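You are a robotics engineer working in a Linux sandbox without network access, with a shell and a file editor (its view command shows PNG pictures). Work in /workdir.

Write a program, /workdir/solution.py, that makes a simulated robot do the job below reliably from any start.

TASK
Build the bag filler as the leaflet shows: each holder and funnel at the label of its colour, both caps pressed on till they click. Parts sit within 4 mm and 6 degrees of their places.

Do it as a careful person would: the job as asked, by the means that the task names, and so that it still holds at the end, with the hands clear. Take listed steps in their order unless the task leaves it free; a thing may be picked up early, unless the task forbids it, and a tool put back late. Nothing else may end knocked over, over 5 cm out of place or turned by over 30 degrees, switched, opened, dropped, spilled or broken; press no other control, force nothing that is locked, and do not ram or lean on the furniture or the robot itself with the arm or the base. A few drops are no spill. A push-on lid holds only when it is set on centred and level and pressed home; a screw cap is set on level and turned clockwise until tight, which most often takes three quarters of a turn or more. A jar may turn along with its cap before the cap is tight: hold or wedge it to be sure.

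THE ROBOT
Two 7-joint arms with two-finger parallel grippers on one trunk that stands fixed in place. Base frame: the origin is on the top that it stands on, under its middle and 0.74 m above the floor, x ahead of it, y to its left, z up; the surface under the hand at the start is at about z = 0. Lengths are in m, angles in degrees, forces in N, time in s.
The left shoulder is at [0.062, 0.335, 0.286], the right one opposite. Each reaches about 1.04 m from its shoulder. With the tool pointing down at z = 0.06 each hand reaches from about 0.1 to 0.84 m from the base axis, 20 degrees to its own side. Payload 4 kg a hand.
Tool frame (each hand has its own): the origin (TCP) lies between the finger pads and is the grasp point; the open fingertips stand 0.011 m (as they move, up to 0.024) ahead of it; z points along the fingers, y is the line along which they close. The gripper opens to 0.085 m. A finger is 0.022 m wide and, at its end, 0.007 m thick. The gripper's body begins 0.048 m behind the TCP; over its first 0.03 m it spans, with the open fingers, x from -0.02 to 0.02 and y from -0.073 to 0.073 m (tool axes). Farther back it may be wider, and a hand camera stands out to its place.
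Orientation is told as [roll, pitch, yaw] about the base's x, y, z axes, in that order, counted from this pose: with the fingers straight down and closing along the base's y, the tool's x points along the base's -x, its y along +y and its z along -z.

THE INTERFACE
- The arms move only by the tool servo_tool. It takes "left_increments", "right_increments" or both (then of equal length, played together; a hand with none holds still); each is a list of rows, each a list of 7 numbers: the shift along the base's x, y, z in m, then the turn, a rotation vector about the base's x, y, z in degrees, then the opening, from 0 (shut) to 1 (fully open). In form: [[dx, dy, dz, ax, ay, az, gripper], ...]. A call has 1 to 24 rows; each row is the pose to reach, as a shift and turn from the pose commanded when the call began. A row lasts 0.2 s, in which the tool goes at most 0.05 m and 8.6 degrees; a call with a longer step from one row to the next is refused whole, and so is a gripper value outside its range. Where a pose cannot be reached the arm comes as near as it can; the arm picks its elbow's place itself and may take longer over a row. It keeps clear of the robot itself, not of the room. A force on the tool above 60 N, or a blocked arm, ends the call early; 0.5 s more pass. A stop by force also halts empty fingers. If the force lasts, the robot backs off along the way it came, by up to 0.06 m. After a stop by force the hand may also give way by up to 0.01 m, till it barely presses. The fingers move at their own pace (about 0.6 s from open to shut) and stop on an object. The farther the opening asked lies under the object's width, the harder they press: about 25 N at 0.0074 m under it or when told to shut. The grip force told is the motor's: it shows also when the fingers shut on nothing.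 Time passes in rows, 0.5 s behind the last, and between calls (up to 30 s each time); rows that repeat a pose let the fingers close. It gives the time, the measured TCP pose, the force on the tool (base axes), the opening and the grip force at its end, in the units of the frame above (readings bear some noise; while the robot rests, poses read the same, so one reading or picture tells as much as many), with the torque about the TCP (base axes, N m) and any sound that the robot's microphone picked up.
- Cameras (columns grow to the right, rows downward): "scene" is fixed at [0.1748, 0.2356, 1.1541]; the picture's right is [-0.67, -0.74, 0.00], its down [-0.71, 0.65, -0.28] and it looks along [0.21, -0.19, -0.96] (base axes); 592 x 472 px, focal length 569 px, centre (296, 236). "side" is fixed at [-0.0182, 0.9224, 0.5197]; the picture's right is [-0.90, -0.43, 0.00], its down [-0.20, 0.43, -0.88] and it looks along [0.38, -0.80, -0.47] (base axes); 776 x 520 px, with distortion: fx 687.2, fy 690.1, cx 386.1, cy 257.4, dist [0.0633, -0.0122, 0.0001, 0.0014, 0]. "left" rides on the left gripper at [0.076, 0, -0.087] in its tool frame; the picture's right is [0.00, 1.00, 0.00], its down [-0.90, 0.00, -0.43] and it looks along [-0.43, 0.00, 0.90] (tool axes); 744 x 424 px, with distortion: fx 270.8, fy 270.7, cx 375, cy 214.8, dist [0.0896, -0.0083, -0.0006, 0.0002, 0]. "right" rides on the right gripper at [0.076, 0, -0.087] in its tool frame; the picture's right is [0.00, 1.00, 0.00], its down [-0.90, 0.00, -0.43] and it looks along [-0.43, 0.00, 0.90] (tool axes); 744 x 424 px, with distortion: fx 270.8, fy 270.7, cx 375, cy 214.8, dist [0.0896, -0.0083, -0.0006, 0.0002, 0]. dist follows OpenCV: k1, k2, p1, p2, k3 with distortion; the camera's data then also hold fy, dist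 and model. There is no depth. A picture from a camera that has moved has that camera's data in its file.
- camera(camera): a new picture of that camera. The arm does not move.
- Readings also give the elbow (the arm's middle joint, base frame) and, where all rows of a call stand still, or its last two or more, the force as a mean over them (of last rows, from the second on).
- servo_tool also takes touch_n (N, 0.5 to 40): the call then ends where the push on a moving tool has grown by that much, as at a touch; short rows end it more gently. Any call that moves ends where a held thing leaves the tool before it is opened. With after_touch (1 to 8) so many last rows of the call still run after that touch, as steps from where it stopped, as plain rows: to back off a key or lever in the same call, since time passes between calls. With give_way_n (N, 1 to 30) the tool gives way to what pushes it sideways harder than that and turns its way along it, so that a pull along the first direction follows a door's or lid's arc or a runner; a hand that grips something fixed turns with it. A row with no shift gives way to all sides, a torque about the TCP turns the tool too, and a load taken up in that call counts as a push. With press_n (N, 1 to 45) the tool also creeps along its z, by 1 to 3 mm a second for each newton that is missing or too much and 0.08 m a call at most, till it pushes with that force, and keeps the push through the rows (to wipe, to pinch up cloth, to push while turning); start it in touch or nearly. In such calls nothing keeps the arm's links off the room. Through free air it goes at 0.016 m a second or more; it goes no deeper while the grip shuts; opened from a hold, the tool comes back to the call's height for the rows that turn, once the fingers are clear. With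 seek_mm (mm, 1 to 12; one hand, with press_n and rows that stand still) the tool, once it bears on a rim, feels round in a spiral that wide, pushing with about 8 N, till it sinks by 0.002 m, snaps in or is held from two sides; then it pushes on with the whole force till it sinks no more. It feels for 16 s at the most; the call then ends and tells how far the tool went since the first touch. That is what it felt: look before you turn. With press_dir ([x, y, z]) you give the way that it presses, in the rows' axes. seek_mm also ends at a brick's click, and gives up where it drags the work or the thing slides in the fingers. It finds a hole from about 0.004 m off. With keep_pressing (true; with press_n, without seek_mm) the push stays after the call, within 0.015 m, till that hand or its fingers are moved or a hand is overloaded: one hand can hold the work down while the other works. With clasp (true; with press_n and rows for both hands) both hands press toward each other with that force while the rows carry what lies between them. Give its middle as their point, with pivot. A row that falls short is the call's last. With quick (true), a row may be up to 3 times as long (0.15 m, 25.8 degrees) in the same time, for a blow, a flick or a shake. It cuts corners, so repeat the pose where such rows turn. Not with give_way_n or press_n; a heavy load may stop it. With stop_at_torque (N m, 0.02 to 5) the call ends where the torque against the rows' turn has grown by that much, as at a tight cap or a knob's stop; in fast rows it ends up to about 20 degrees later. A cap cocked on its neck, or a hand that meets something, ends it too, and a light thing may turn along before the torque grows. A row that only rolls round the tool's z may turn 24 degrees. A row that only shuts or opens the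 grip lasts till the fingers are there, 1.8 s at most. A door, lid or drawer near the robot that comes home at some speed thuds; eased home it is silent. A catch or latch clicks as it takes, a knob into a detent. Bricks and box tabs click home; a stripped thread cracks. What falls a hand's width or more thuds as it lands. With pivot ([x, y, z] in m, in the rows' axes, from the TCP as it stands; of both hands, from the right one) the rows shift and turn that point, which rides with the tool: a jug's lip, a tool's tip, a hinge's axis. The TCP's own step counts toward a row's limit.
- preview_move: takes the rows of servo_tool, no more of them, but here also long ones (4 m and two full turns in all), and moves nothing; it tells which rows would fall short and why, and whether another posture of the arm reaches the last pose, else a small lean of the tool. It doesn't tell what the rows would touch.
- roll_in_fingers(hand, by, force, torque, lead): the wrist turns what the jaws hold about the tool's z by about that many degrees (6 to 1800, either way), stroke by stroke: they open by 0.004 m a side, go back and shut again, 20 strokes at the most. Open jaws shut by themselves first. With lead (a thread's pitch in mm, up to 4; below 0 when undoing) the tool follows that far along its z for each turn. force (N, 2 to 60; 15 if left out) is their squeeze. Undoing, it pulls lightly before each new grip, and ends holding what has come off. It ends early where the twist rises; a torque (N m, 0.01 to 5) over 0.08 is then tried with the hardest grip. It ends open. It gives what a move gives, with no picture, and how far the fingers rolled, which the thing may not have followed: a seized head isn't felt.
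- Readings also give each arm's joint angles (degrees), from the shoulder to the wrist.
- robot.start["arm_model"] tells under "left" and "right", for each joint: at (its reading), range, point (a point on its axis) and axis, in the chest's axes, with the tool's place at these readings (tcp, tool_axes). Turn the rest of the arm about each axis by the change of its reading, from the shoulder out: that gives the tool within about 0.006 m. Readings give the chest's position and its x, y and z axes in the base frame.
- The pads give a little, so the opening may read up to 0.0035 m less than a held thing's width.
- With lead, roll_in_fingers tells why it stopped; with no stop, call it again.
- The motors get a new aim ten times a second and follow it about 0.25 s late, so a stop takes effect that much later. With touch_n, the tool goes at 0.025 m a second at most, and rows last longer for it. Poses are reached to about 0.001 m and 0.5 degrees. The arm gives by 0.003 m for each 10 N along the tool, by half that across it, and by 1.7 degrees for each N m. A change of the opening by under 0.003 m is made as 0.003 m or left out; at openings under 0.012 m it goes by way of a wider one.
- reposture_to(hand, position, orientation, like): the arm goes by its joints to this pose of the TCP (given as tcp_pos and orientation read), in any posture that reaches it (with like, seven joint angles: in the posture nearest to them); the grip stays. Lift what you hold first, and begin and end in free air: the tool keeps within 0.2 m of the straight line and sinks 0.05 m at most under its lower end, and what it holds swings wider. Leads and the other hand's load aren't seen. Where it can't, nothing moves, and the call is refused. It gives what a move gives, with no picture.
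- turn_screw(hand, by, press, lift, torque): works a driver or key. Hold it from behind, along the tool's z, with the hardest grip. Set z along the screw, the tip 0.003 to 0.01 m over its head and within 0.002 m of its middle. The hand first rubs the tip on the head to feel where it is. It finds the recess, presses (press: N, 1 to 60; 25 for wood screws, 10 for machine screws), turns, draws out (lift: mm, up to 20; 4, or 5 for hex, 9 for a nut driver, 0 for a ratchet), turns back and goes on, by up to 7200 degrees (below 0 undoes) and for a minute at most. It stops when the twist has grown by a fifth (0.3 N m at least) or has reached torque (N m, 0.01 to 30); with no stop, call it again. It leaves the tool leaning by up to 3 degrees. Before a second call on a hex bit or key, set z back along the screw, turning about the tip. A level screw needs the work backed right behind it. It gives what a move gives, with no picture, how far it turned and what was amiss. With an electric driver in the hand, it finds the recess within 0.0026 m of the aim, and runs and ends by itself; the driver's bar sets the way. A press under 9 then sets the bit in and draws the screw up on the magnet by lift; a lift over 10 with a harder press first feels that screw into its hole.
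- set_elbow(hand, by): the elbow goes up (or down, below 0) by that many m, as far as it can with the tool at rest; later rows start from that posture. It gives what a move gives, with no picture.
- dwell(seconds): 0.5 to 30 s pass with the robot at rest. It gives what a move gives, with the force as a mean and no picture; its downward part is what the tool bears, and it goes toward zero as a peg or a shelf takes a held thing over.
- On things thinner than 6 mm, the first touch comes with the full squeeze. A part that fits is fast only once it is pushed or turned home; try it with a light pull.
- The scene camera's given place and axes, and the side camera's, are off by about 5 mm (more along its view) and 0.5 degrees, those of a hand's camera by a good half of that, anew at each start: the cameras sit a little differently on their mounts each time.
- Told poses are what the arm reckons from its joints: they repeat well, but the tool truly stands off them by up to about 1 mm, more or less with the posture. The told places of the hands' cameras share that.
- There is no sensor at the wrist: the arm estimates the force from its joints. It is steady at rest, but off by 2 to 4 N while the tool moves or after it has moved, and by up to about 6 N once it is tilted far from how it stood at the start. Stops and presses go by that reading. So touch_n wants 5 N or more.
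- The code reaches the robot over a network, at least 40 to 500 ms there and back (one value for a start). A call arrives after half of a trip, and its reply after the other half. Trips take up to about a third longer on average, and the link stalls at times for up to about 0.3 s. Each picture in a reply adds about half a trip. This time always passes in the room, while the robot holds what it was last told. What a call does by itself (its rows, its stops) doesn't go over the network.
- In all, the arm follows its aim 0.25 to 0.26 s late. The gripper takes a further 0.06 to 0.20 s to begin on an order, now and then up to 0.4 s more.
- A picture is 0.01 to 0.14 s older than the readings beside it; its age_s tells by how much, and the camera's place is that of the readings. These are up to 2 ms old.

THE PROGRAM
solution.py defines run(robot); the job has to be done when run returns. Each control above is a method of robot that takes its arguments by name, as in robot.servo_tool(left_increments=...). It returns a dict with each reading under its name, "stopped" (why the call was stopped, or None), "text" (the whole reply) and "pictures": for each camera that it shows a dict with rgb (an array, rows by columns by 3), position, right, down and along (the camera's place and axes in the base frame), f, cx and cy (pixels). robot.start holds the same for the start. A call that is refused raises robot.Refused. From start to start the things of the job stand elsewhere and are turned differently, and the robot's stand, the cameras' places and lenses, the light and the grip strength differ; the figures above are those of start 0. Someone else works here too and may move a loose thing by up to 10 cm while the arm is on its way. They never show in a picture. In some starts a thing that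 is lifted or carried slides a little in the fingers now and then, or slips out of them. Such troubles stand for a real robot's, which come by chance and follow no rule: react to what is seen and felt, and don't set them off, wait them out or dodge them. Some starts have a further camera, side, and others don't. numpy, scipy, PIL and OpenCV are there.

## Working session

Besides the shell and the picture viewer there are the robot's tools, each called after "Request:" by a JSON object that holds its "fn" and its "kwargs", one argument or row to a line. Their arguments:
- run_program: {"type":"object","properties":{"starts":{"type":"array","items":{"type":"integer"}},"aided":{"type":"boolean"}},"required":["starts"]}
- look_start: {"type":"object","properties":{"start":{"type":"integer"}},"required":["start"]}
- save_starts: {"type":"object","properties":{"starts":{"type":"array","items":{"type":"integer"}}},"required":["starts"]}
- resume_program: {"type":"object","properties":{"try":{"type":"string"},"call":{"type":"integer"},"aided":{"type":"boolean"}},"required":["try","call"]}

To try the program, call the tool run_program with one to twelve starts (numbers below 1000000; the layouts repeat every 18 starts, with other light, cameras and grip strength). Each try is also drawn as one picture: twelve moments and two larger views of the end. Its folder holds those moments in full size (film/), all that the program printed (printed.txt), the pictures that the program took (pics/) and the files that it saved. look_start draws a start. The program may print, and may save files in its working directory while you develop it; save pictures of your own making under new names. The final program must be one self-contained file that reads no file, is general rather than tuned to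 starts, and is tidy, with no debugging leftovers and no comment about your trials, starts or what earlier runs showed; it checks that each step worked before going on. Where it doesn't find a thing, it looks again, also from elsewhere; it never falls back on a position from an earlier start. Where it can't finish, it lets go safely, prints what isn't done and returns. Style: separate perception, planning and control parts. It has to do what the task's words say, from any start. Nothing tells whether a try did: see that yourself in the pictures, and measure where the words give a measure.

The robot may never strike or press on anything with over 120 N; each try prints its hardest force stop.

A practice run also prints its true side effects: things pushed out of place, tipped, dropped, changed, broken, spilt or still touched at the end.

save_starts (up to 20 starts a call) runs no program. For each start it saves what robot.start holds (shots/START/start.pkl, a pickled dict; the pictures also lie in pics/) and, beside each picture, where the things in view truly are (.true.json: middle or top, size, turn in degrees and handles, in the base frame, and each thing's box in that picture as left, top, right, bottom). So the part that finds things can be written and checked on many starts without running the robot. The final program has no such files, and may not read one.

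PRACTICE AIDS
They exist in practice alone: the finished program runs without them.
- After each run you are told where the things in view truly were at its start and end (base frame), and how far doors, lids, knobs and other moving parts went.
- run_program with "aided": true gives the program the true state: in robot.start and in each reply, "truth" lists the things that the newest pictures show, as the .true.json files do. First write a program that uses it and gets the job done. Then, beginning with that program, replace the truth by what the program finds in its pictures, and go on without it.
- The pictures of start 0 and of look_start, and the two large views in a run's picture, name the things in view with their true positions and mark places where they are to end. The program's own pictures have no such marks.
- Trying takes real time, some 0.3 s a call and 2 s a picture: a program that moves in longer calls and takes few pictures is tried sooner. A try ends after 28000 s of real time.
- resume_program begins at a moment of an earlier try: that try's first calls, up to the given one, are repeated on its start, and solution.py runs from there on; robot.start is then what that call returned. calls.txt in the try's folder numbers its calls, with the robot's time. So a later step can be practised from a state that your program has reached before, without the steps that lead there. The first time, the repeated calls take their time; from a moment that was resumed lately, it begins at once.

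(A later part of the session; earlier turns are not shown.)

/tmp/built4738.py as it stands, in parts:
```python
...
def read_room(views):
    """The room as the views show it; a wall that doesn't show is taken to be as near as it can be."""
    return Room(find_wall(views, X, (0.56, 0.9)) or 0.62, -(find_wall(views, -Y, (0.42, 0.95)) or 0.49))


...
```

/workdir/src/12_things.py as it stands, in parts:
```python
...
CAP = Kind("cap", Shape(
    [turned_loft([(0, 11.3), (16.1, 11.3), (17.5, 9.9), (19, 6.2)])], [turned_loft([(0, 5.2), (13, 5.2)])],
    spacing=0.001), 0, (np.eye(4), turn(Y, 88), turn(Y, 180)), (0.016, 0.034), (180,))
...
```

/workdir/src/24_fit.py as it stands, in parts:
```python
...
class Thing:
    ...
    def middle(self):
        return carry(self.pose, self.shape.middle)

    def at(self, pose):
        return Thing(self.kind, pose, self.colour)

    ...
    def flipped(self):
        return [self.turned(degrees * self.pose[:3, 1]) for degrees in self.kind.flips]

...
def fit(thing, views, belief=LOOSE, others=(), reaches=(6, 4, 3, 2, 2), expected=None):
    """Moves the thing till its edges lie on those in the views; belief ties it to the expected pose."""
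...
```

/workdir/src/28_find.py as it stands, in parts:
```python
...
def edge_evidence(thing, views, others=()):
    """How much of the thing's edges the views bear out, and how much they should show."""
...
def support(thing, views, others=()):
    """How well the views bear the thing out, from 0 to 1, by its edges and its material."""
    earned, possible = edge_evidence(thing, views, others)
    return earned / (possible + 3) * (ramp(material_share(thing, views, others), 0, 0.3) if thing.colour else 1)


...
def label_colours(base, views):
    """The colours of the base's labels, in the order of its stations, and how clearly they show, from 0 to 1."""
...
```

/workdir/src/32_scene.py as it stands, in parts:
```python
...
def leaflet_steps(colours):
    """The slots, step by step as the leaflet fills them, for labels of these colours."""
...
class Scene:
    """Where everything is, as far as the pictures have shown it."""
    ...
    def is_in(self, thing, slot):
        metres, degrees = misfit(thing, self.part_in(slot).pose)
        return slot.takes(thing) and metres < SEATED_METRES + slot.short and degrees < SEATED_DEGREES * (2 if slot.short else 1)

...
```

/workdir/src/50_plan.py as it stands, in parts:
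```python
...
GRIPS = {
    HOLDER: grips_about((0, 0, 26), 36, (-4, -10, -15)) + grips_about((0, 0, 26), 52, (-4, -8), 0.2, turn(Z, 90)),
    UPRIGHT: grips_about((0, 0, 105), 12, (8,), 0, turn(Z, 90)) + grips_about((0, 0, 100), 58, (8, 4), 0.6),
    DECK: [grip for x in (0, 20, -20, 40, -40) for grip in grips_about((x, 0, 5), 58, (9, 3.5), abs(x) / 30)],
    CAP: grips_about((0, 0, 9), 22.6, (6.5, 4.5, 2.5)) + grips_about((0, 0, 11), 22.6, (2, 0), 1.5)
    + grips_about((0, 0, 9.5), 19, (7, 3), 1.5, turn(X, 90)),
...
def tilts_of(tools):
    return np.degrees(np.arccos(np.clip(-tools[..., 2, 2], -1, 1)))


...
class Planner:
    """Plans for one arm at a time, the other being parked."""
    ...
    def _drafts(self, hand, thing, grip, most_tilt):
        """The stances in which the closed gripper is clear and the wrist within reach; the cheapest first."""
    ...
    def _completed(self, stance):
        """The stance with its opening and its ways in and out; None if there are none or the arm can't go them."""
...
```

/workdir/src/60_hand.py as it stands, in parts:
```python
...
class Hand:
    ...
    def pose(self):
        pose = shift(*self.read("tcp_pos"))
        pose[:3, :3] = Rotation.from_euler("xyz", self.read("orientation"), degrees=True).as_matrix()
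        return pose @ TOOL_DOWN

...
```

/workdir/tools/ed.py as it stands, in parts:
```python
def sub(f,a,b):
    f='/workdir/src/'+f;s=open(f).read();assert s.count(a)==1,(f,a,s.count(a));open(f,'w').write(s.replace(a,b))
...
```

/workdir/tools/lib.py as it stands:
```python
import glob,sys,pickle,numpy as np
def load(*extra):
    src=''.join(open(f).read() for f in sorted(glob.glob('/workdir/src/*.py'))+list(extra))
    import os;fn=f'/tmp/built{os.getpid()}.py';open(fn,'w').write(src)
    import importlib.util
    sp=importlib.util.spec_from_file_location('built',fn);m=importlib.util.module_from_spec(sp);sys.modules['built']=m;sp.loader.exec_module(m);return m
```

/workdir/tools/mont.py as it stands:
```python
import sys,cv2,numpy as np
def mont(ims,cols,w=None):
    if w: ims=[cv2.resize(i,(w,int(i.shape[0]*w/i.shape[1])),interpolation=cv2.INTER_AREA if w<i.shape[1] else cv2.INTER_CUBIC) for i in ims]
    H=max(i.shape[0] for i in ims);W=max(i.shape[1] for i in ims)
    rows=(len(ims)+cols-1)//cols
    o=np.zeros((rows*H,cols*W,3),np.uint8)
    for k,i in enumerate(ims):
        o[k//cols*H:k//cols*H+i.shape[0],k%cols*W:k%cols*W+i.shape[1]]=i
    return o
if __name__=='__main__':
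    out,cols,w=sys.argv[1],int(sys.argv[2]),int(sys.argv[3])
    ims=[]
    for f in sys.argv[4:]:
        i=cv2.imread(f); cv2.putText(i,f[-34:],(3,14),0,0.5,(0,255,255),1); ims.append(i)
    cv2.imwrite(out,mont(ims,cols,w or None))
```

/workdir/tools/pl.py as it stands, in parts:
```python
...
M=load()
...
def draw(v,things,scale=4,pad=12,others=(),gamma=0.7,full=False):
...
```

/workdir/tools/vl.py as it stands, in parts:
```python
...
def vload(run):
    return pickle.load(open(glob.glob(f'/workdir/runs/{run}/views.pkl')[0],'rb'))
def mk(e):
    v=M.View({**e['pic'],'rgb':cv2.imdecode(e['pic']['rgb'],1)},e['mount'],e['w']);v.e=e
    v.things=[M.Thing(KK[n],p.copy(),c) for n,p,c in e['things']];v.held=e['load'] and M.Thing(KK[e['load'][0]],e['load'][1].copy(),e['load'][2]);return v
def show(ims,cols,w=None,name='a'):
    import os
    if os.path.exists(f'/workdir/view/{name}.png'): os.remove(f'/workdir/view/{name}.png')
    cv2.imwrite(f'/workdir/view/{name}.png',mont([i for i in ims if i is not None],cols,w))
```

```bash
cd /workdir; grep -n "PLAN\|SETBACK\|IDENT\|REVISE" runs/015_start0/log.txt | head -30; n=$(grep -n "SETBACK" runs/015_start0/log.txt | head -1 | cut -d: -f1); sed -n "$((n-40)),$((n+2))p" runs/015_start0/log.txt | cut -c1-250
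```

```text
51:REVISE 18 views cpu 49 gone [] new [] missing []
94:IDENT holder True 4 views [ 0.178 -0.361  0.031] sup 0.71 err[0.3, 0.3, -0.7] tilt 12.7/13 dyaw 0.5 cpu 5
116:IDENT holder True 4 views [ 0.177 -0.281  0.031] sup 0.67 err[-0.0, 0.2, -0.9] tilt 11.8/12 dyaw 0.0 cpu 5
117:PLAN call 113 yellow holder [ 0.268 -0.153  0.034] -> yellow holder right grip 0 tilts 0/0 cpu 0 real 248
147:PLAN call 135 green holder [ 0.177 -0.281  0.031] -> green holder left grip 0 tilts 9/15 cpu 0 real 270
182:PLAN call 162 red holder [ 0.178 -0.361  0.031] -> red holder right grip 2 tilts 18/30 cpu 1 real 299
217:PLAN call 189 brown upright [0.433 0.449 0.078] -> first upright left grip 0 tilts 0/0 cpu 0 real 324
249:PLAN call 213 brown upright [0.428 0.523 0.078] -> second upright left grip 0 tilts 0/0 cpu 0 real 349
278:PLAN call 234  deck [0.369 0.34  0.021] -> deck left grip 0 tilts 0/0 cpu 0 real 375
307:PLAN call 255 black cap [0.324 0.446 0.018] -> first cap left grip 0 tilts 0/0 cpu 0 real 402
336:SETBACK the cap would not click on
345:IDENT cap True 4 views [0.436 0.082 0.142] sup 0.71 err[-0.1, 0.2, -2.6] tilt 179.8/0 cpu 1
346:PLAN call 284 black cap [0.181 0.418 0.01 ] -> second cap left grip 2 tilts 30/30 cpu 2 real 433
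373:SETBACK the cap would not click on
391:IDENT cap True 4 views [ 0.187 -0.038  0.145] sup 0.86 err[0.3, -0.1, 0.0] tilt 0.0/0 cpu 1
392:SETBACK the cap would not click on
410:IDENT cap True 4 views [ 0.187 -0.038  0.145] sup 0.85 err[0.2, -0.2, -0.2] tilt 0.0/0 cpu 1
411:SETBACK the cap would not click on
429:IDENT cap True 4 views [ 0.187 -0.038  0.145] sup 0.86 err[0.2, -0.2, -0.0] tilt 0.0/0 cpu 1
430:SETBACK the cap would not click on
449:IDENT cap True 4 views [ 0.187 -0.038  0.145] sup 0.84 err[0.2, -0.2, -0.1] tilt 0.0/0 cpu 1
450:SETBACK the cap would not click on
469:IDENT cap True 4 views [ 0.187 -0.038  0.145] sup 0.86 err[0.3, -0.3, 0.1] tilt 0.0/0 cpu 1
470:SETBACK the cap would not click on
489:IDENT cap True 4 views [ 0.187 -0.038  0.145] sup 0.85 err[0.1, -0.1, -0.0] tilt 0.0/0 cpu 1
490:SETBACK the cap would not click on
508:IDENT cap True 4 views [ 0.187 -0.038  0.145] sup 0.87 err[0.3, -0.1, -0.0] tilt 0.0/0 cpu 1
509:SETBACK the cap would not click on
529:IDENT cap True 4 views [ 0.187 -0.038  0.145] sup 0.86 err[0.2, -0.2, -0.0] tilt 0.0/0 cpu 1
530:SETBACK the cap would not click on
      inhand deck 0.83 moved [-0.1, 0.3, 0.0] 0.1 err[0.2, 0.3, 0.4] tilt 0.1/0 dyaw -0.3
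   248 servo l 3  t578 [310.9, 21.5, 167.3] F [-1.9, 1.6, -1.7] w 58.0  
   249 LOOK l view 61 _lined_up
      inhand deck 0.85 moved [-0.2, 0.1, 0.1] 0.1 err[0.4, -0.0, -0.0] tilt 0.1/0 dyaw -0.3
   250 servo l 2  t581 [310.9, 21.4, 167.5] F [-1.9, 1.5, -1.6] w 58.0  
   251 servo l 21 {'touch_n': 6.0} t585 [311.2, 21.4, 139.5] F [-0.8, 1.0, 1.9] w 58.0 TOUCH 
   252 servo l 2  t587 [311.2, 21.3, 139.5] F [-0.6, 1.0, 1.5] w 78.0  
   253 servo l 6 {'touch_n': 12.0} t589 [310.8, 22.6, 159.3] F [-1.8, 1.7, 0.3] w 78.0  
   254 servo l 4  t590 [311.5, 22.1, 209.8] F [-1.2, 0.9, 0.1] w 78.0  
   255 LOOK l view 62 confirm
      followed deck 0.8 moved [0.0, -0.1, 0.4] 0.1 err[0.4, 0.1, 0.2] tilt 0.1/0 dyaw -0.3
PLAN call 255 black cap [0.324 0.446 0.018] -> first cap left grip 0 tilts 0/0 cpu 0 real 402
   256 servo l 17  t596 [337.5, 428.4, 109.7] F [-0.5, 1.7, -0.4] w 78.0  
   257 repos l 0  t599 [337.8, 427.8, 109.3] F [-1.2, 0.7, 1.6] w 78.0  
   258 servo l 2  t600 [324.2, 446.0, 105.1] F [-0.3, 0.8, -0.9] w 78.0  
   259 servo l 2  t602 [324.3, 445.9, 105.1] F [-0.1, 0.5, -1.2] w 43.2  
   260 LOOK l view 63 take
      followed cap 0.92 moved [-0.3, 0.0, 0.0] 0.0 err[-0.9, 0.2, -0.5] tilt 0.0/0
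   261 servo l 2  t603 [324.3, 445.9, 105.1] F [-0.1, 0.5, -1.1] w 43.2  
   262 servo l 16 {'touch_n': 6.0} t607 [323.9, 446.0, 34.7] F [-2.5, 3.5, -0.7] w 43.2  
   263 LOOK l view 64 _grasp
      followed cap 0.85 moved [0.1, -0.1, 0.1] 0.0 err[-0.8, 0.1, -0.4] tilt 0.0/0
   264 servo l 2  t610 [324.0, 445.9, 34.8] F [-2.2, 3.2, -0.6] w 22.9  
   265 servo l 5 {'touch_n': 12.0} t612 [324.5, 445.8, 46.9] F [0.7, 0.4, -1.0] w 22.9  
   266 servo l 3  t614 [324.8, 446.5, 75.3] F [-1.2, 3.1, -0.3] w 22.9  
   267 servo l 17  t618 [435.4, 81.9, 205.4] F [-0.6, 1.0, -0.5] w 22.9  
   268 LOOK l view 65 _lined_up
      inhand cap 0.91 moved [-0.2, -0.2, 0.0] 0.0 err[-0.6, 0.4, 0.2] tilt 0.3/0
      followed deck 0.79 moved [-0.3, 0.0, 0.1] 0.1 err[0.0, 0.2, -0.1] tilt 0.1/0 dyaw -0.3
   269 servo l 3  t620 [435.4, 82.6, 178.0] F [-0.6, 3.0, 0.5] w 22.9  
   270 LOOK l view 66 _lined_up
      inhand cap 0.82 moved [-0.2, -0.5, -0.1] 0.0 err[0.5, 0.9, -0.3] tilt 0.2/0
      followed deck 0.85 moved [0.3, 0.1, 0.1] 0.0 err[0.3, 0.3, -0.0] tilt 0.1/0 dyaw -0.3
   271 servo l 2  t622 [435.3, 82.6, 178.1] F [-0.6, 3.0, 0.6] w 22.9  
   272 servo l 13 {'touch_n': 6.0} t626 [436.1, 83.0, 162.4] F [-1.7, 1.4, 0.1] w 22.9 TOUCH 
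   273 servo l 2  t627 [436.1, 82.9, 162.4] F [-1.6, 1.5, -0.1] w 42.4  
   274 servo l 5 {'touch_n': 12.0} t629 [436.2, 83.3, 182.1] F [-1.0, 1.6, -1.4] w 42.4  
   275 servo l 4  t631 [435.9, 83.1, 232.5] F [-0.9, 1.2, -0.4] w 42.4  
   276 LOOK l view 67 confirm
      followed cap 0.87 moved [1.0, -0.7, -0.5] 0.7 err[0.7, -0.6, 2.7] tilt 0.7/0
SETBACK the cap would not click on
   277 servo l 23  t638 [456.7, 87.6, 220.2] F [-0.8, 2.1, -0.8] w 42.4  
   278 LOOK l view 68 views_from
```

```bash
cd /workdir; for r in 1 5; do n=$(grep -n "slipped" runs/015_start$r/log.txt | head -1 | cut -d: -f1); sed -n "$((n-14)),$((n+2))p" runs/015_start$r/log.txt | cut -c1-330; echo; done; grep -n "PLAN\|SETBACK\|IDENT\|REVISE" runs/015_start1/log.txt | tail -22| cut -c1-220;  grep -n "PLAN\|SETBACK\|IDENT\|REVISE" runs/015_start5/log.txt | head -12| cut -c1-220
```

```text
IDENT cap True 4 views [0.171 0.079 0.143] sup 0.63 err[0.8, -0.2, -2.0] tilt 178.5/0 cpu 1
PLAN call 362 black cap [0.399 0.234 0.143] -> [0.26  0.656 0.012] left grip 4 tilts 29/62 cpu 48 real 722
   363 servo l 12  t777 [395.4, 280.5, 223.5] F [2.1, -0.1, 1.6] w 43.2  
   364 servo l 2  t778 [395.3, 280.1, 223.7] F [2.1, -0.2, 1.5] w 43.2  
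   365 LOOK l view 94 take
      followed cap 0.71 moved [-0.5, -0.6, -0.0] 0.0 err[0.5, -0.0, -2.4] tilt 179.4/0
   366 servo l 2  t779 [396.0, 279.4, 223.7] F [2.3, -0.1, 1.6] w 43.2  
   367 servo l 16 {'touch_n': 6.0} t783 [398.0, 245.2, 162.6] F [0.8, -0.3, 1.6] w 43.2  
   368 LOOK l view 95 _grasp
      followed cap 0.6 moved [0.2, -0.5, 0.0] 0.0 err[0.7, -0.5, -2.4] tilt 179.4/0
   369 servo l 2  t785 [397.7, 245.0, 162.8] F [0.8, -0.1, 1.5] w 22.7  
   370 servo l 5 {'touch_n': 12.0} t787 [397.9, 244.5, 174.2] F [1.3, -0.9, 1.5] w 22.7  
   371 servo l 3  t788 [397.8, 244.5, 202.1] F [1.6, -1.3, 1.2] w 22.7  
   372 servo l 24  t792 [270.8, 638.0, 232.4] F [2.3, -0.6, 1.7] w 13.7 the held thing left the tool {'heard': 'thud'}
SETBACK the cap has slipped out of the left hand
   373 servo l 15  t796 [287.2, 632.8, 154.0] F [-0.2, -1.2, 1.1] w 13.7  {'heard': 'thud'}
   374 LOOK l view 96 views_from

   203 servo r 3  t437 [323.7, -517.3, 99.6] F [1.0, -1.6, -3.4] w 64.0  
   204 repos r 0  t440 [349.2, -548.8, 116.3] F [0.1, 0.6, -2.2] w 64.0  
   205 repos r 0  t441 [356.3, -560.5, 123.0] F [1.4, -1.0, -1.9] w 64.0  
   206 servo r 2  t442 [356.1, -560.6, 123.5] F [1.5, -1.1, -1.8] w 56.0  
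   207 LOOK r view 50 take
      followed holder 0.73 moved [-0.6, -0.4, 0.0] 0.2 err[-0.3, -1.0, 0.0] tilt 0.1/0 dyaw -0.3
   208 servo r 2  t444 [356.0, -560.6, 123.5] F [1.4, -1.1, -1.8] w 56.0  
   209 servo r 16 {'touch_n': 6.0} t448 [355.8, -561.2, 53.3] F [1.6, -1.7, -1.4] w 56.0  
   210 LOOK r view 51 _grasp
      followed holder 0.77 moved [0.1, 0.0, 0.1] 0.2 err[-0.1, -1.0, 0.2] tilt 0.1/0 dyaw -0.2
   211 servo r 2  t450 [356.0, -561.1, 53.6] F [1.6, -1.0, -1.4] w 36.0  
   212 servo r 5 {'touch_n': 12.0} t452 [355.6, -560.7, 65.6] F [1.3, -1.1, -1.3] w 36.0  
   213 servo r 3  t453 [355.6, -561.4, 94.2] F [2.6, 0.3, -2.3] w 36.0  
   214 servo r 24  t458 [545.5, -188.3, 164.8] F [0.1, -0.3, -2.1] w 27.2 the held thing left the tool {'heard': 'thud'}
SETBACK the holder has slipped out of the right hand
   215 servo r 21  t463 [554.1, -202.6, 152.9] F [0.7, -1.2, -0.3] w 27.2  
   216 LOOK r view 52 views_from

302:PLAN call 240 black cap [0.225 0.598 0.018] -> first cap left grip 0 tilts 0/0 cpu 1 real 393
329:SETBACK the cap would not click on
341:IDENT cap True 4 views [0.171 0.079 0.143] sup 0.65 err[0.7, 0.1, -2.3] tilt 178.8/0 cpu 1
342:PLAN call 270 black cap [0.171 0.079 0.143] -> [0.308 0.    0.012] left grip 4 tilts 29/62 cpu 156 real 582
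383:IDENT cap True 4 views [0.311 0.003 0.012] sup 0.78 err[0.3, 0.5, 0.7] tilt 87.7/88 cpu 3
384:PLAN call 306 black cap [0.311 0.003 0.012] -> first cap right grip 1 tilts 28/60 cpu 2 real 624
422:SETBACK the cap would not click on
449:IDENT cap True 4 views [0.171 0.079 0.143] sup 0.63 err[0.8, -0.2, -2.0] tilt 178.5/0 cpu 1
450:PLAN call 362 black cap [0.399 0.234 0.143] -> [0.26  0.656 0.012] left grip 4 tilts 29/62 cpu 48 real 722
463:SETBACK the cap has slipped out of the left hand
470:REVISE 3 views cpu 4 gone [] new [('cap', [0.301, 0.297, 0.022], 0.0, 'err[130.7, 217.8, -122.5] tilt 61.4/0')] missing []
481:IDENT cap False 4 views [0.301 0.296 0.022] sup 0.06 err[130.7, 217.4, -122.6] tilt 63.4/0 cpu 2
482:SETBACK the cap is no longer where it was
492:REVISE 3 views cpu 9 gone [] new [('cap', [0.473, 0.592, 0.022], 0.72, 'err[302.7, 513.3, -122.6] tilt 62.1/0')] missing []
504:IDENT cap False 4 views [0.473 0.592 0.022] sup 0.02 err[302.9, 513.3, -122.6] tilt 61.7/0 cpu 3
505:SETBACK the cap is no longer where it was
513:REVISE 3 views cpu 10 gone [] new [('cap', [0.548, 0.382, 0.026], 0.59, 'err[378.4, 303.0, -119.5] tilt 38.6/0')] missing []
528:IDENT cap False 4 views [0.568 0.365 0.029] sup 0.33 err[397.6, 285.7, -116.0] tilt 43.1/0 cpu 6
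529:SETBACK the cap is no longer where it was
537:REVISE 3 views cpu 22 gone [] new [('cap', [0.69, 0.683, 0.011], 0.54, 'err[-14.4, -196.2, 739.8] tilt 67.3/86')] missing []
545:IDENT cap False 2 views [0.713 0.682 0.023] sup 0.41 err[8.8, -196.7, 751.7] tilt 55.0/86 cpu 3
546:SETBACK the cap is no longer where it was
60:REVISE 18 views cpu 42 gone [] new [] missing []
97:IDENT holder True 4 views [ 0.296 -0.458  0.018] sup 0.80 err[0.6, -0.0, 0.3] tilt 90.8/90 dyaw 0.3 cpu 5
98:PLAN call 95 yellow holder [ 0.306 -0.16   0.034] -> yellow holder left grip 0 tilts 0/0 cpu 0 real 217
127:PLAN call 116 green holder [ 0.226 -0.286  0.034] -> green holder right grip 0 tilts 15/15 cpu 0 real 237
164:PLAN call 145 red holder [ 0.296 -0.458  0.018] -> [ 0.356 -0.56   0.018] right grip 3 tilts 1/0 cpu 5 real 268
198:IDENT holder True 4 views [ 0.357 -0.56   0.018] sup 0.80 err[-0.5, 0.2, 0.2] tilt 90.5/90 dyaw 0.1 cpu 5
199:PLAN call 174 red holder [ 0.357 -0.56   0.018] -> [ 0.356 -0.56   0.026] right grip 3 tilts 31/60 cpu 2 real 304
224:PLAN call 194 red holder [ 0.356 -0.561  0.026] -> red holder right grip 0 tilts 0/0 cpu 0 real 325
247:SETBACK the holder has slipped out of the right hand
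254:REVISE 3 views cpu 3 gone [] new [('holder', [0.681, -0.292, 0.018], 0.69, 'err[0.7, -1.2, 0.3] tilt 89.9/90 dyaw -0.2')] missing []
274:IDENT holder True 3 views [ 0.68  -0.292  0.018] sup 0.66 err[0.2, -0.8, 0.2] tilt 89.9/90 dyaw -0.7 cpu 4
275:SETBACK no way was found to bring the red holder to its place
```

```bash
cd /workdir; grep -h "slipped" -B2 runs/01[1-5]_*/log.txt | cut -c1-260; cat runs/015_start1/calls.txt | sed -n '335,345p' | cut -c1-200
```

```text
   191 servo l 3  t376 [335.9, 394.4, 71.6] F [1.3, -1.6, -1.5] w 58.0  
   192 servo l 22  t382 [324.0, 98.4, 190.5] F [1.3, 0.1, 0.0] w 49.1 the held thing left the tool {'heard': 'thud'}
SETBACK the deck has slipped out of the left hand
--
   238 servo l 3  t465 [194.6, 519.8, 78.2] F [-0.4, 0.1, 0.8] w 22.4  
   239 servo l 9  t468 [276.6, 369.4, 143.8] F [-1.6, 1.2, 0.6] w 14.4 the held thing left the tool 
SETBACK the cap has slipped out of the left hand
--
SETBACK the cap has slid too far in the fingers
   319 servo l 8 {'touch_n': 12.0} t648 [402.6, 399.6, 94.0] F [0.9, 0.5, 0.0] w 14.4 the held thing left the tool 
SETBACK the cap has slipped out of the left hand
--
   123 repos r 0  t272 [262.6, -171.0, 103.1] F [2.3, -0.7, -2.8] w 36.0  
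   124 servo r 4  t273 [308.2, -111.3, 102.7] F [1.8, -1.8, -1.3] w 27.2 the held thing left the tool 
SETBACK the holder has slipped out of the right hand
--
   209 servo r 3  t441 [295.4, -445.3, 83.1] F [2.8, -1.0, -2.3] w 52.0  
   210 servo r 20  t444 [307.7, -446.6, 138.6] F [1.5, -0.5, -2.5] w 44.0 the held thing left the tool 
SETBACK the holder has slipped out of the right hand
--
   371 servo l 3  t788 [397.8, 244.5, 202.1] F [1.6, -1.3, 1.2] w 22.7  
   372 servo l 24  t792 [270.8, 638.0, 232.4] F [2.3, -0.6, 1.7] w 13.7 the held thing left the tool {'heard': 'thud'}
SETBACK the cap has slipped out of the left hand
--
   213 servo r 3  t453 [355.6, -561.4, 94.2] F [2.6, 0.3, -2.3] w 36.0  
   214 servo r 24  t458 [545.5, -188.3, 164.8] F [0.1, -0.3, -2.1] w 27.2 the held thing left the tool {'heard': 'thud'}
SETBACK the holder has slipped out of the right hand
335 690.8 s servo_tool
336 690.8 s camera
337 697.9 s servo_tool
338 701.7 s servo_tool
339 704.0 s reposture_to
340 705.0 s servo_tool
341 710.5 s servo_tool
342 712.4 s servo_tool
343 714.4 s reposture_to
344 719.4 s servo_tool
345 721.4 s reposture_to
```

```bash
cd /workdir/tools; cat vl.py pl.py ed.py; grep -n "LOOK" ../runs/015_start0/log.txt | sed -n '68,74p'
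```

```text
from pl import *
KK={k.name:k for k in vars(M).values() if isinstance(k,M.Kind)}
def vload(run):
    return pickle.load(open(glob.glob(f'/workdir/runs/{run}/views.pkl')[0],'rb'))
def mk(e):
    v=M.View({**e['pic'],'rgb':cv2.imdecode(e['pic']['rgb'],1)},e['mount'],e['w']);v.e=e
    v.things=[M.Thing(KK[n],p.copy(),c) for n,p,c in e['things']];v.held=e['load'] and M.Thing(KK[e['load'][0]],e['load'][1].copy(),e['load'][2]);return v
def show(ims,cols,w=None,name='a'):
    import os
    if os.path.exists(f'/workdir/view/{name}.png'): os.remove(f'/workdir/view/{name}.png')
    cv2.imwrite(f'/workdir/view/{name}.png',mont([i for i in ims if i is not None],cols,w))
"""perception test helpers"""
import sys;sys.path.insert(0,'/workdir/tools')
from lib import *
import cv2,time,glob
from mont import mont
M=load()
KN={'filler base':'BASE','funnel deck':'DECK','locking cap':'CAP','upright':'UPRIGHT','stopper':'STOPPER','funnel board':'FUNNEL_BOARD','filler frame board':'FRAME_BOARD','filler leaflet':'LEAFLET'}
def kind_of(t): return getattr(M,KN.get(t['name']) or t['name'].split()[-1].upper())
def views_of(path):
    L=pickle.load(open(path,'rb'));mounts={h:np.eye(4) for h in M.HANDS};V=[]
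    for e in L:
        if e['hand'] not in mounts: continue
        v=M.View(e['pic'],mounts[e['hand']],e['w'][e['hand']]);v.tag=e['tag'];v.hand=e['hand'];v.truth=e['truth'];V.append(v)
    return V,mounts
def all_truth(V):
    a={}
    for v in V:
        for t in v.truth or []: a[t['name'],tuple(t['centre'])]=t
    return list(a.values())
def tthing(t):
    k=kind_of(t);c=t['name'].split()[0]
    return M.Thing(k,M.shift(*t['centre'][:2],t['foot_top_z'][0])@M.turn(M.Z,t['yaw'])@k.shape.resting(k.tips[0]),c if c in M.COLOURS else '')
def draw(v,things,scale=4,pad=12,others=(),gamma=0.7,full=False):
    S=[M.Sighting(v,t,[o for o in list(things)+list(others) if o is not t]) for t in things];S=[s for s in S if len(s)]
    if not S and not full: return None
    if full: lo=np.zeros(2,int);hi=np.array([744,424])
    else: px=np.vstack([s.in_picture()[0] for s in S]);lo=np.maximum(px.min(0)-pad,0).astype(int);hi=(px.max(0)+pad).astype(int)
    im=v.rgb[lo[1]:hi[1],lo[0]:hi[0],::-1]
    if scale>20: scale=min(8,scale/max(im.shape[:2]))
    im=cv2.resize(im,None,fx=scale,fy=scale,interpolation=cv2.INTER_CUBIC);im=(255*(im/255)**gamma).astype('uint8')
    for s in S:
        for p,a,r in zip(s.in_picture()[0],s.agreement(),s.rim):
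            q=(p-lo+0.5)*scale-0.5;cv2.circle(im,(int(round(q[0])),int(round(q[1]))),1 if r and scale>1.5 else 0,(255,0,255) if a<0.4 else (255,255,0),-1)
    return im
def sub(f,a,b):
    f='/workdir/src/'+f;s=open(f).read();assert s.count(a)==1,(f,a,s.count(a));open(f,'w').write(s.replace(a,b))
def between(f,a,b,new):
    f='/workdir/src/'+f;s=open(f).read();assert s.count(a)==1,(f,a,s.count(a));i=s.index(a);j=s.index(b,i+1) if b else len(s);open(f,'w').write(s[:i]+new+s[j:])
334:   276 LOOK l view 67 confirm
338:   278 LOOK l view 68 views_from
340:   280 LOOK l view 69 views_from
342:   282 LOOK l view 70 views_from
344:   284 LOOK l view 71 views_from
349:   287 LOOK l view 72 take
353:   290 LOOK l view 73 _grasp
```

```bash
cd /workdir/tools; cat lib.py; cat > t_b.py <<'E'
from vl import *
E=vload('015_start0');V=[mk(e) for e in E[67:72]]
cap=[t for t in V[1].things if t.kind is M.CAP and t.pose[2,3]>0.1][0]
oth=[t for t in V[1].things if t is not cap]
up=M.fit(cap.at(cap.pose),V[1:],others=oth);dn=M.fit(up.flipped()[0],V[1:],others=oth)
for t in(up,dn): print(t.middle,M.edge_evidence(t,V[1:],oth),M.support(t,V[1:],oth))
show([draw(v,[t],300,others=oth) for t in (up,dn) for v in V[1:]],4,300)
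E
OMP_NUM_THREADS=1 python3 t_b.py
```

```text
import glob,sys,pickle,numpy as np
def load(*extra):
    src=''.join(open(f).read() for f in sorted(glob.glob('/workdir/src/*.py'))+list(extra))
    import os;fn=f'/tmp/built{os.getpid()}.py';open(fn,'w').write(src)
    import importlib.util
    sp=importlib.util.spec_from_file_location('built',fn);m=importlib.util.module_from_spec(sp);sys.modules['built']=m;sp.loader.exec_module(m);return m
[0.43588065 0.08216148 0.14533407] (np.float64(189.39648832376577), np.float64(220.0)) 0.8493116068330303
[0.4358946  0.08215884 0.14242512] (np.float64(227.1324634431399), np.float64(319.0)) 0.7053803212519872
```

View /workdir/view/a.png

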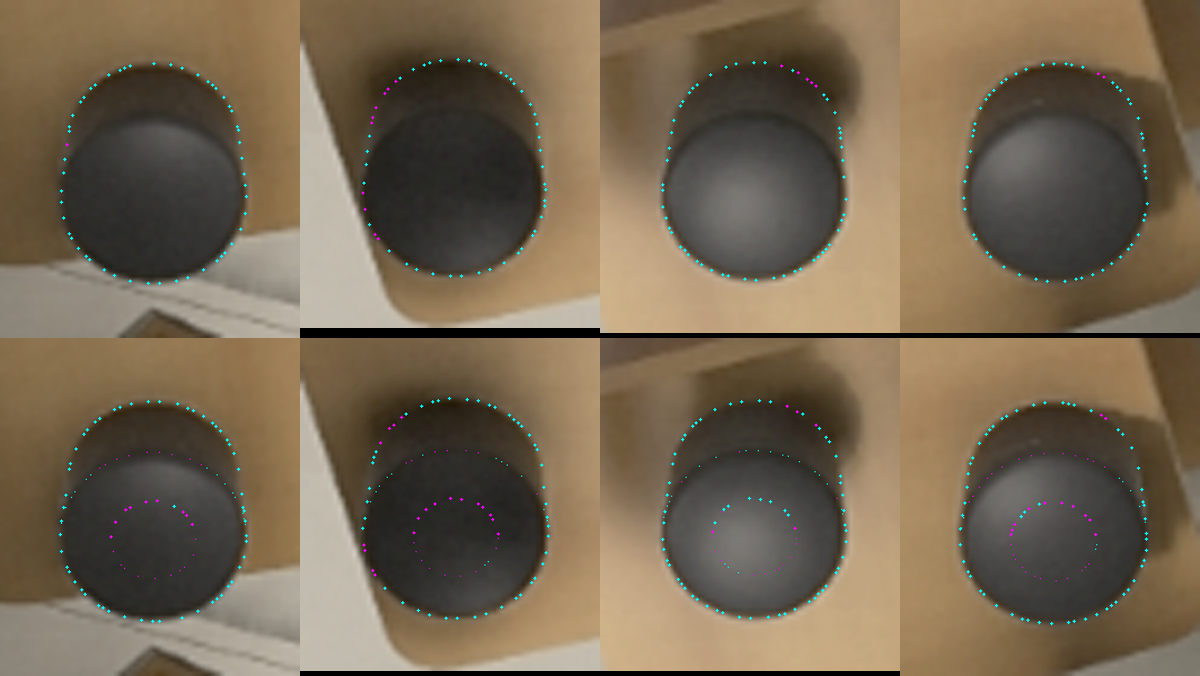

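```bash
cd /workdir/tools; sed -n 365,383p ../runs/015_start1/log.txt | grep LOOK; python3 - <<'E'
from ed import *
sub('12_things.py',"(16.1, 11.3), (17.5, 9.9), (19, 6.2)","(16.7, 11.3), (18, 9.2), (19, 5.8)")
E
cat > t_b.py <<'E'
from vl import *
ims=[]
for run,a,b in (('015_start0',68,72),('015_start1',72,76),('015_start1',78,82)):
  E=vload(run);V=[mk(e) for e in E[a:b]];print([v.e['tag'] for v in V])
  cap=min([t for t in V[1].things if t.kind is M.CAP],key=lambda t:np.linalg.norm(t.middle-V[0].eye))
  oth=[t for t in V[1].things if t is not cap]
  up=M.fit(cap.at(cap.pose),V,others=oth);dn=M.fit(up.flipped()[0],V,others=oth)
  for t in(up,dn): e,p=M.edge_evidence(t,V,oth);print(t.middle,round(t.pose[2,2],2),e,p,e-0.35*p,M.support(t,V,oth))
  ims+=[draw(v,[up],300,others=oth) for v in V]
show(ims,4,300)
E
OMP_NUM_THREADS=1 python3 t_b.py
```

```text
   291 LOOK l view 81 views_from
   296 LOOK l view 82 views_from
   302 LOOK l view 83 views_from
   306 LOOK l view 84 views_from
['views_from', 'views_from', 'views_from', 'views_from']
[0.43595551 0.08213517 0.14490721] 1.0 204.20637946431012 255.40000000000003 114.81637946431012 0.7902723663479493
[0.43593708 0.08214519 0.14258095] -1.0 222.21557101548876 319.80000000000007 110.28557101548874 0.6884001580405474
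['confirm', 'views_from', 'views_from', 'views_from']
[0.17106676 0.07853347 0.14602739] 1.0 182.0528900454324 257.0 92.10289004543242 0.7002034232516631
[0.17086652 0.07894631 0.14318539] -1.0 194.0382230023363 315.6 83.5782230023363 0.6090339705032527
['_grasp', '_lined_up', 'put', 'views_from']
[0.39901966 0.2335696  0.1426136 ] -1.0 0.0 0.0 0.0 0.0
[0.39901966 0.2335696  0.1426136 ] 1.0 0.0 0.0 0.0 0.0
```

View /workdir/view/a.png

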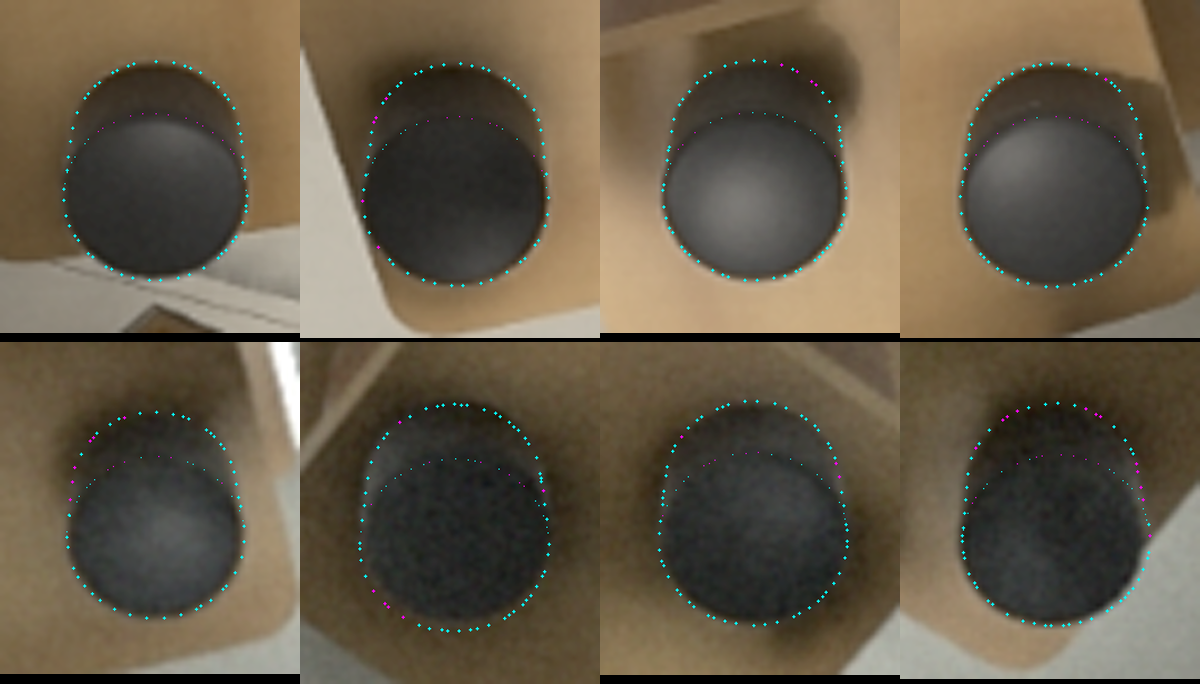

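```bash
cd /workdir/tools; cat > t_b.py <<'E'
from vl import *
ims=[]
for run,a,b in (('015_start1',81,85),):
  E=vload(run);V=[mk(e) for e in E[a:b]];print([v.e['tag'] for v in V])
  cap=min([t for t in V[1].things if t.kind is M.CAP],key=lambda t:t.middle[2])
  oth=[t for t in V[1].things if t is not cap]
  up=M.fit(cap.at(cap.pose),V,others=oth);dn=M.fit(up.flipped()[0],V,others=oth)
  for t in(up,dn): e,p=M.edge_evidence(t,V,oth);print(t.middle,round(t.pose[2,2],2),e,p,e-0.35*p,M.support(t,V,oth))
  ims+=[draw(v,[t],300,others=oth) for t in (up,dn) for v in V]
show(ims,4,300)
E
OMP_NUM_THREADS=1 python3 t_b.py
```

```text
['views_from', 'views_from', 'views_from', 'views_from']
[0.30915859 0.00126253 0.01170117] 0.02 188.7526603791044 303.00000000000006 82.7026603791044 0.6168387594088378
[0.30946354 0.00167502 0.01173104] 0.02 133.7419783281035 309.0 25.591978328103508 0.42866018694904967
```

View /workdir/view/a.png

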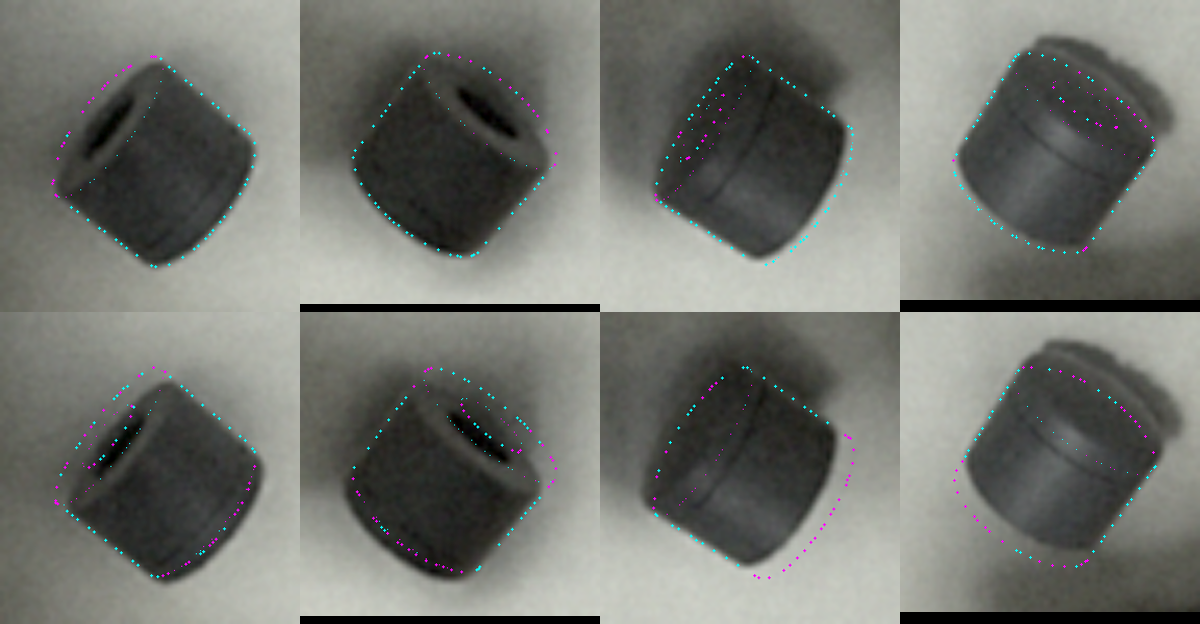

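```bash
cd /workdir/tools; cat >> vl.py <<'E'
def scene_of(E,i=-1):
    V=[mk(e) for e in E[:18]];room=M.read_room(V);T=mk(E[i]).things
    s=M.Scene.__new__(M.Scene);s.room=room;s.base=T[0];s.steps=M.leaflet_steps(M.label_colours(s.base,V)[1]);s.slots=[x for st in s.steps for x in st]
    s.fixtures=T[1:4];s.loose=[];s.seated={}
    for t in T[4:]:
        sl=[x for x in s.slots if s.is_in(t,x) and x not in s.seated]
        if sl: s.seated[sl[0]]=t
        else: s.loose.append(t)
    return s
E
cat > t_b.py <<'E'
from vl import *
E=vload('015_start5');s=scene_of(E);print(s.room)
t=[t for t in s.loose if t.kind is M.HOLDER][0];print(t.pose.round(2))
P=M.Planner(s,[t])
for gi,g in enumerate(M.GRIPS[t.kind]):
    for d in P._drafts('right',t,g,M.MOST_TILT):
        c=P._completed(d);print(gi,gi//24,round(float(M.tilts_of(d.tool))),round(d.cost,1),c and (c.back,c.rise))
E
OMP_NUM_THREADS=1 python3 t_b.py
```

```text
Room(back=np.float64(0.7205000000000001), side=np.float64(-0.7005000000000002))
[[ 0.63 -0.01  0.78  0.66]
 [ 0.78 -0.01 -0.63 -0.28]
 [ 0.02  1.    0.    0.02]
 [ 0.    0.    0.    1.  ]]
75 3 30 2.8 None
91 3 30 2.6 None
92 3 45 3.4 None
99 4 30 2.7 None
115 4 30 2.5 None
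116 4 45 3.4 None
```

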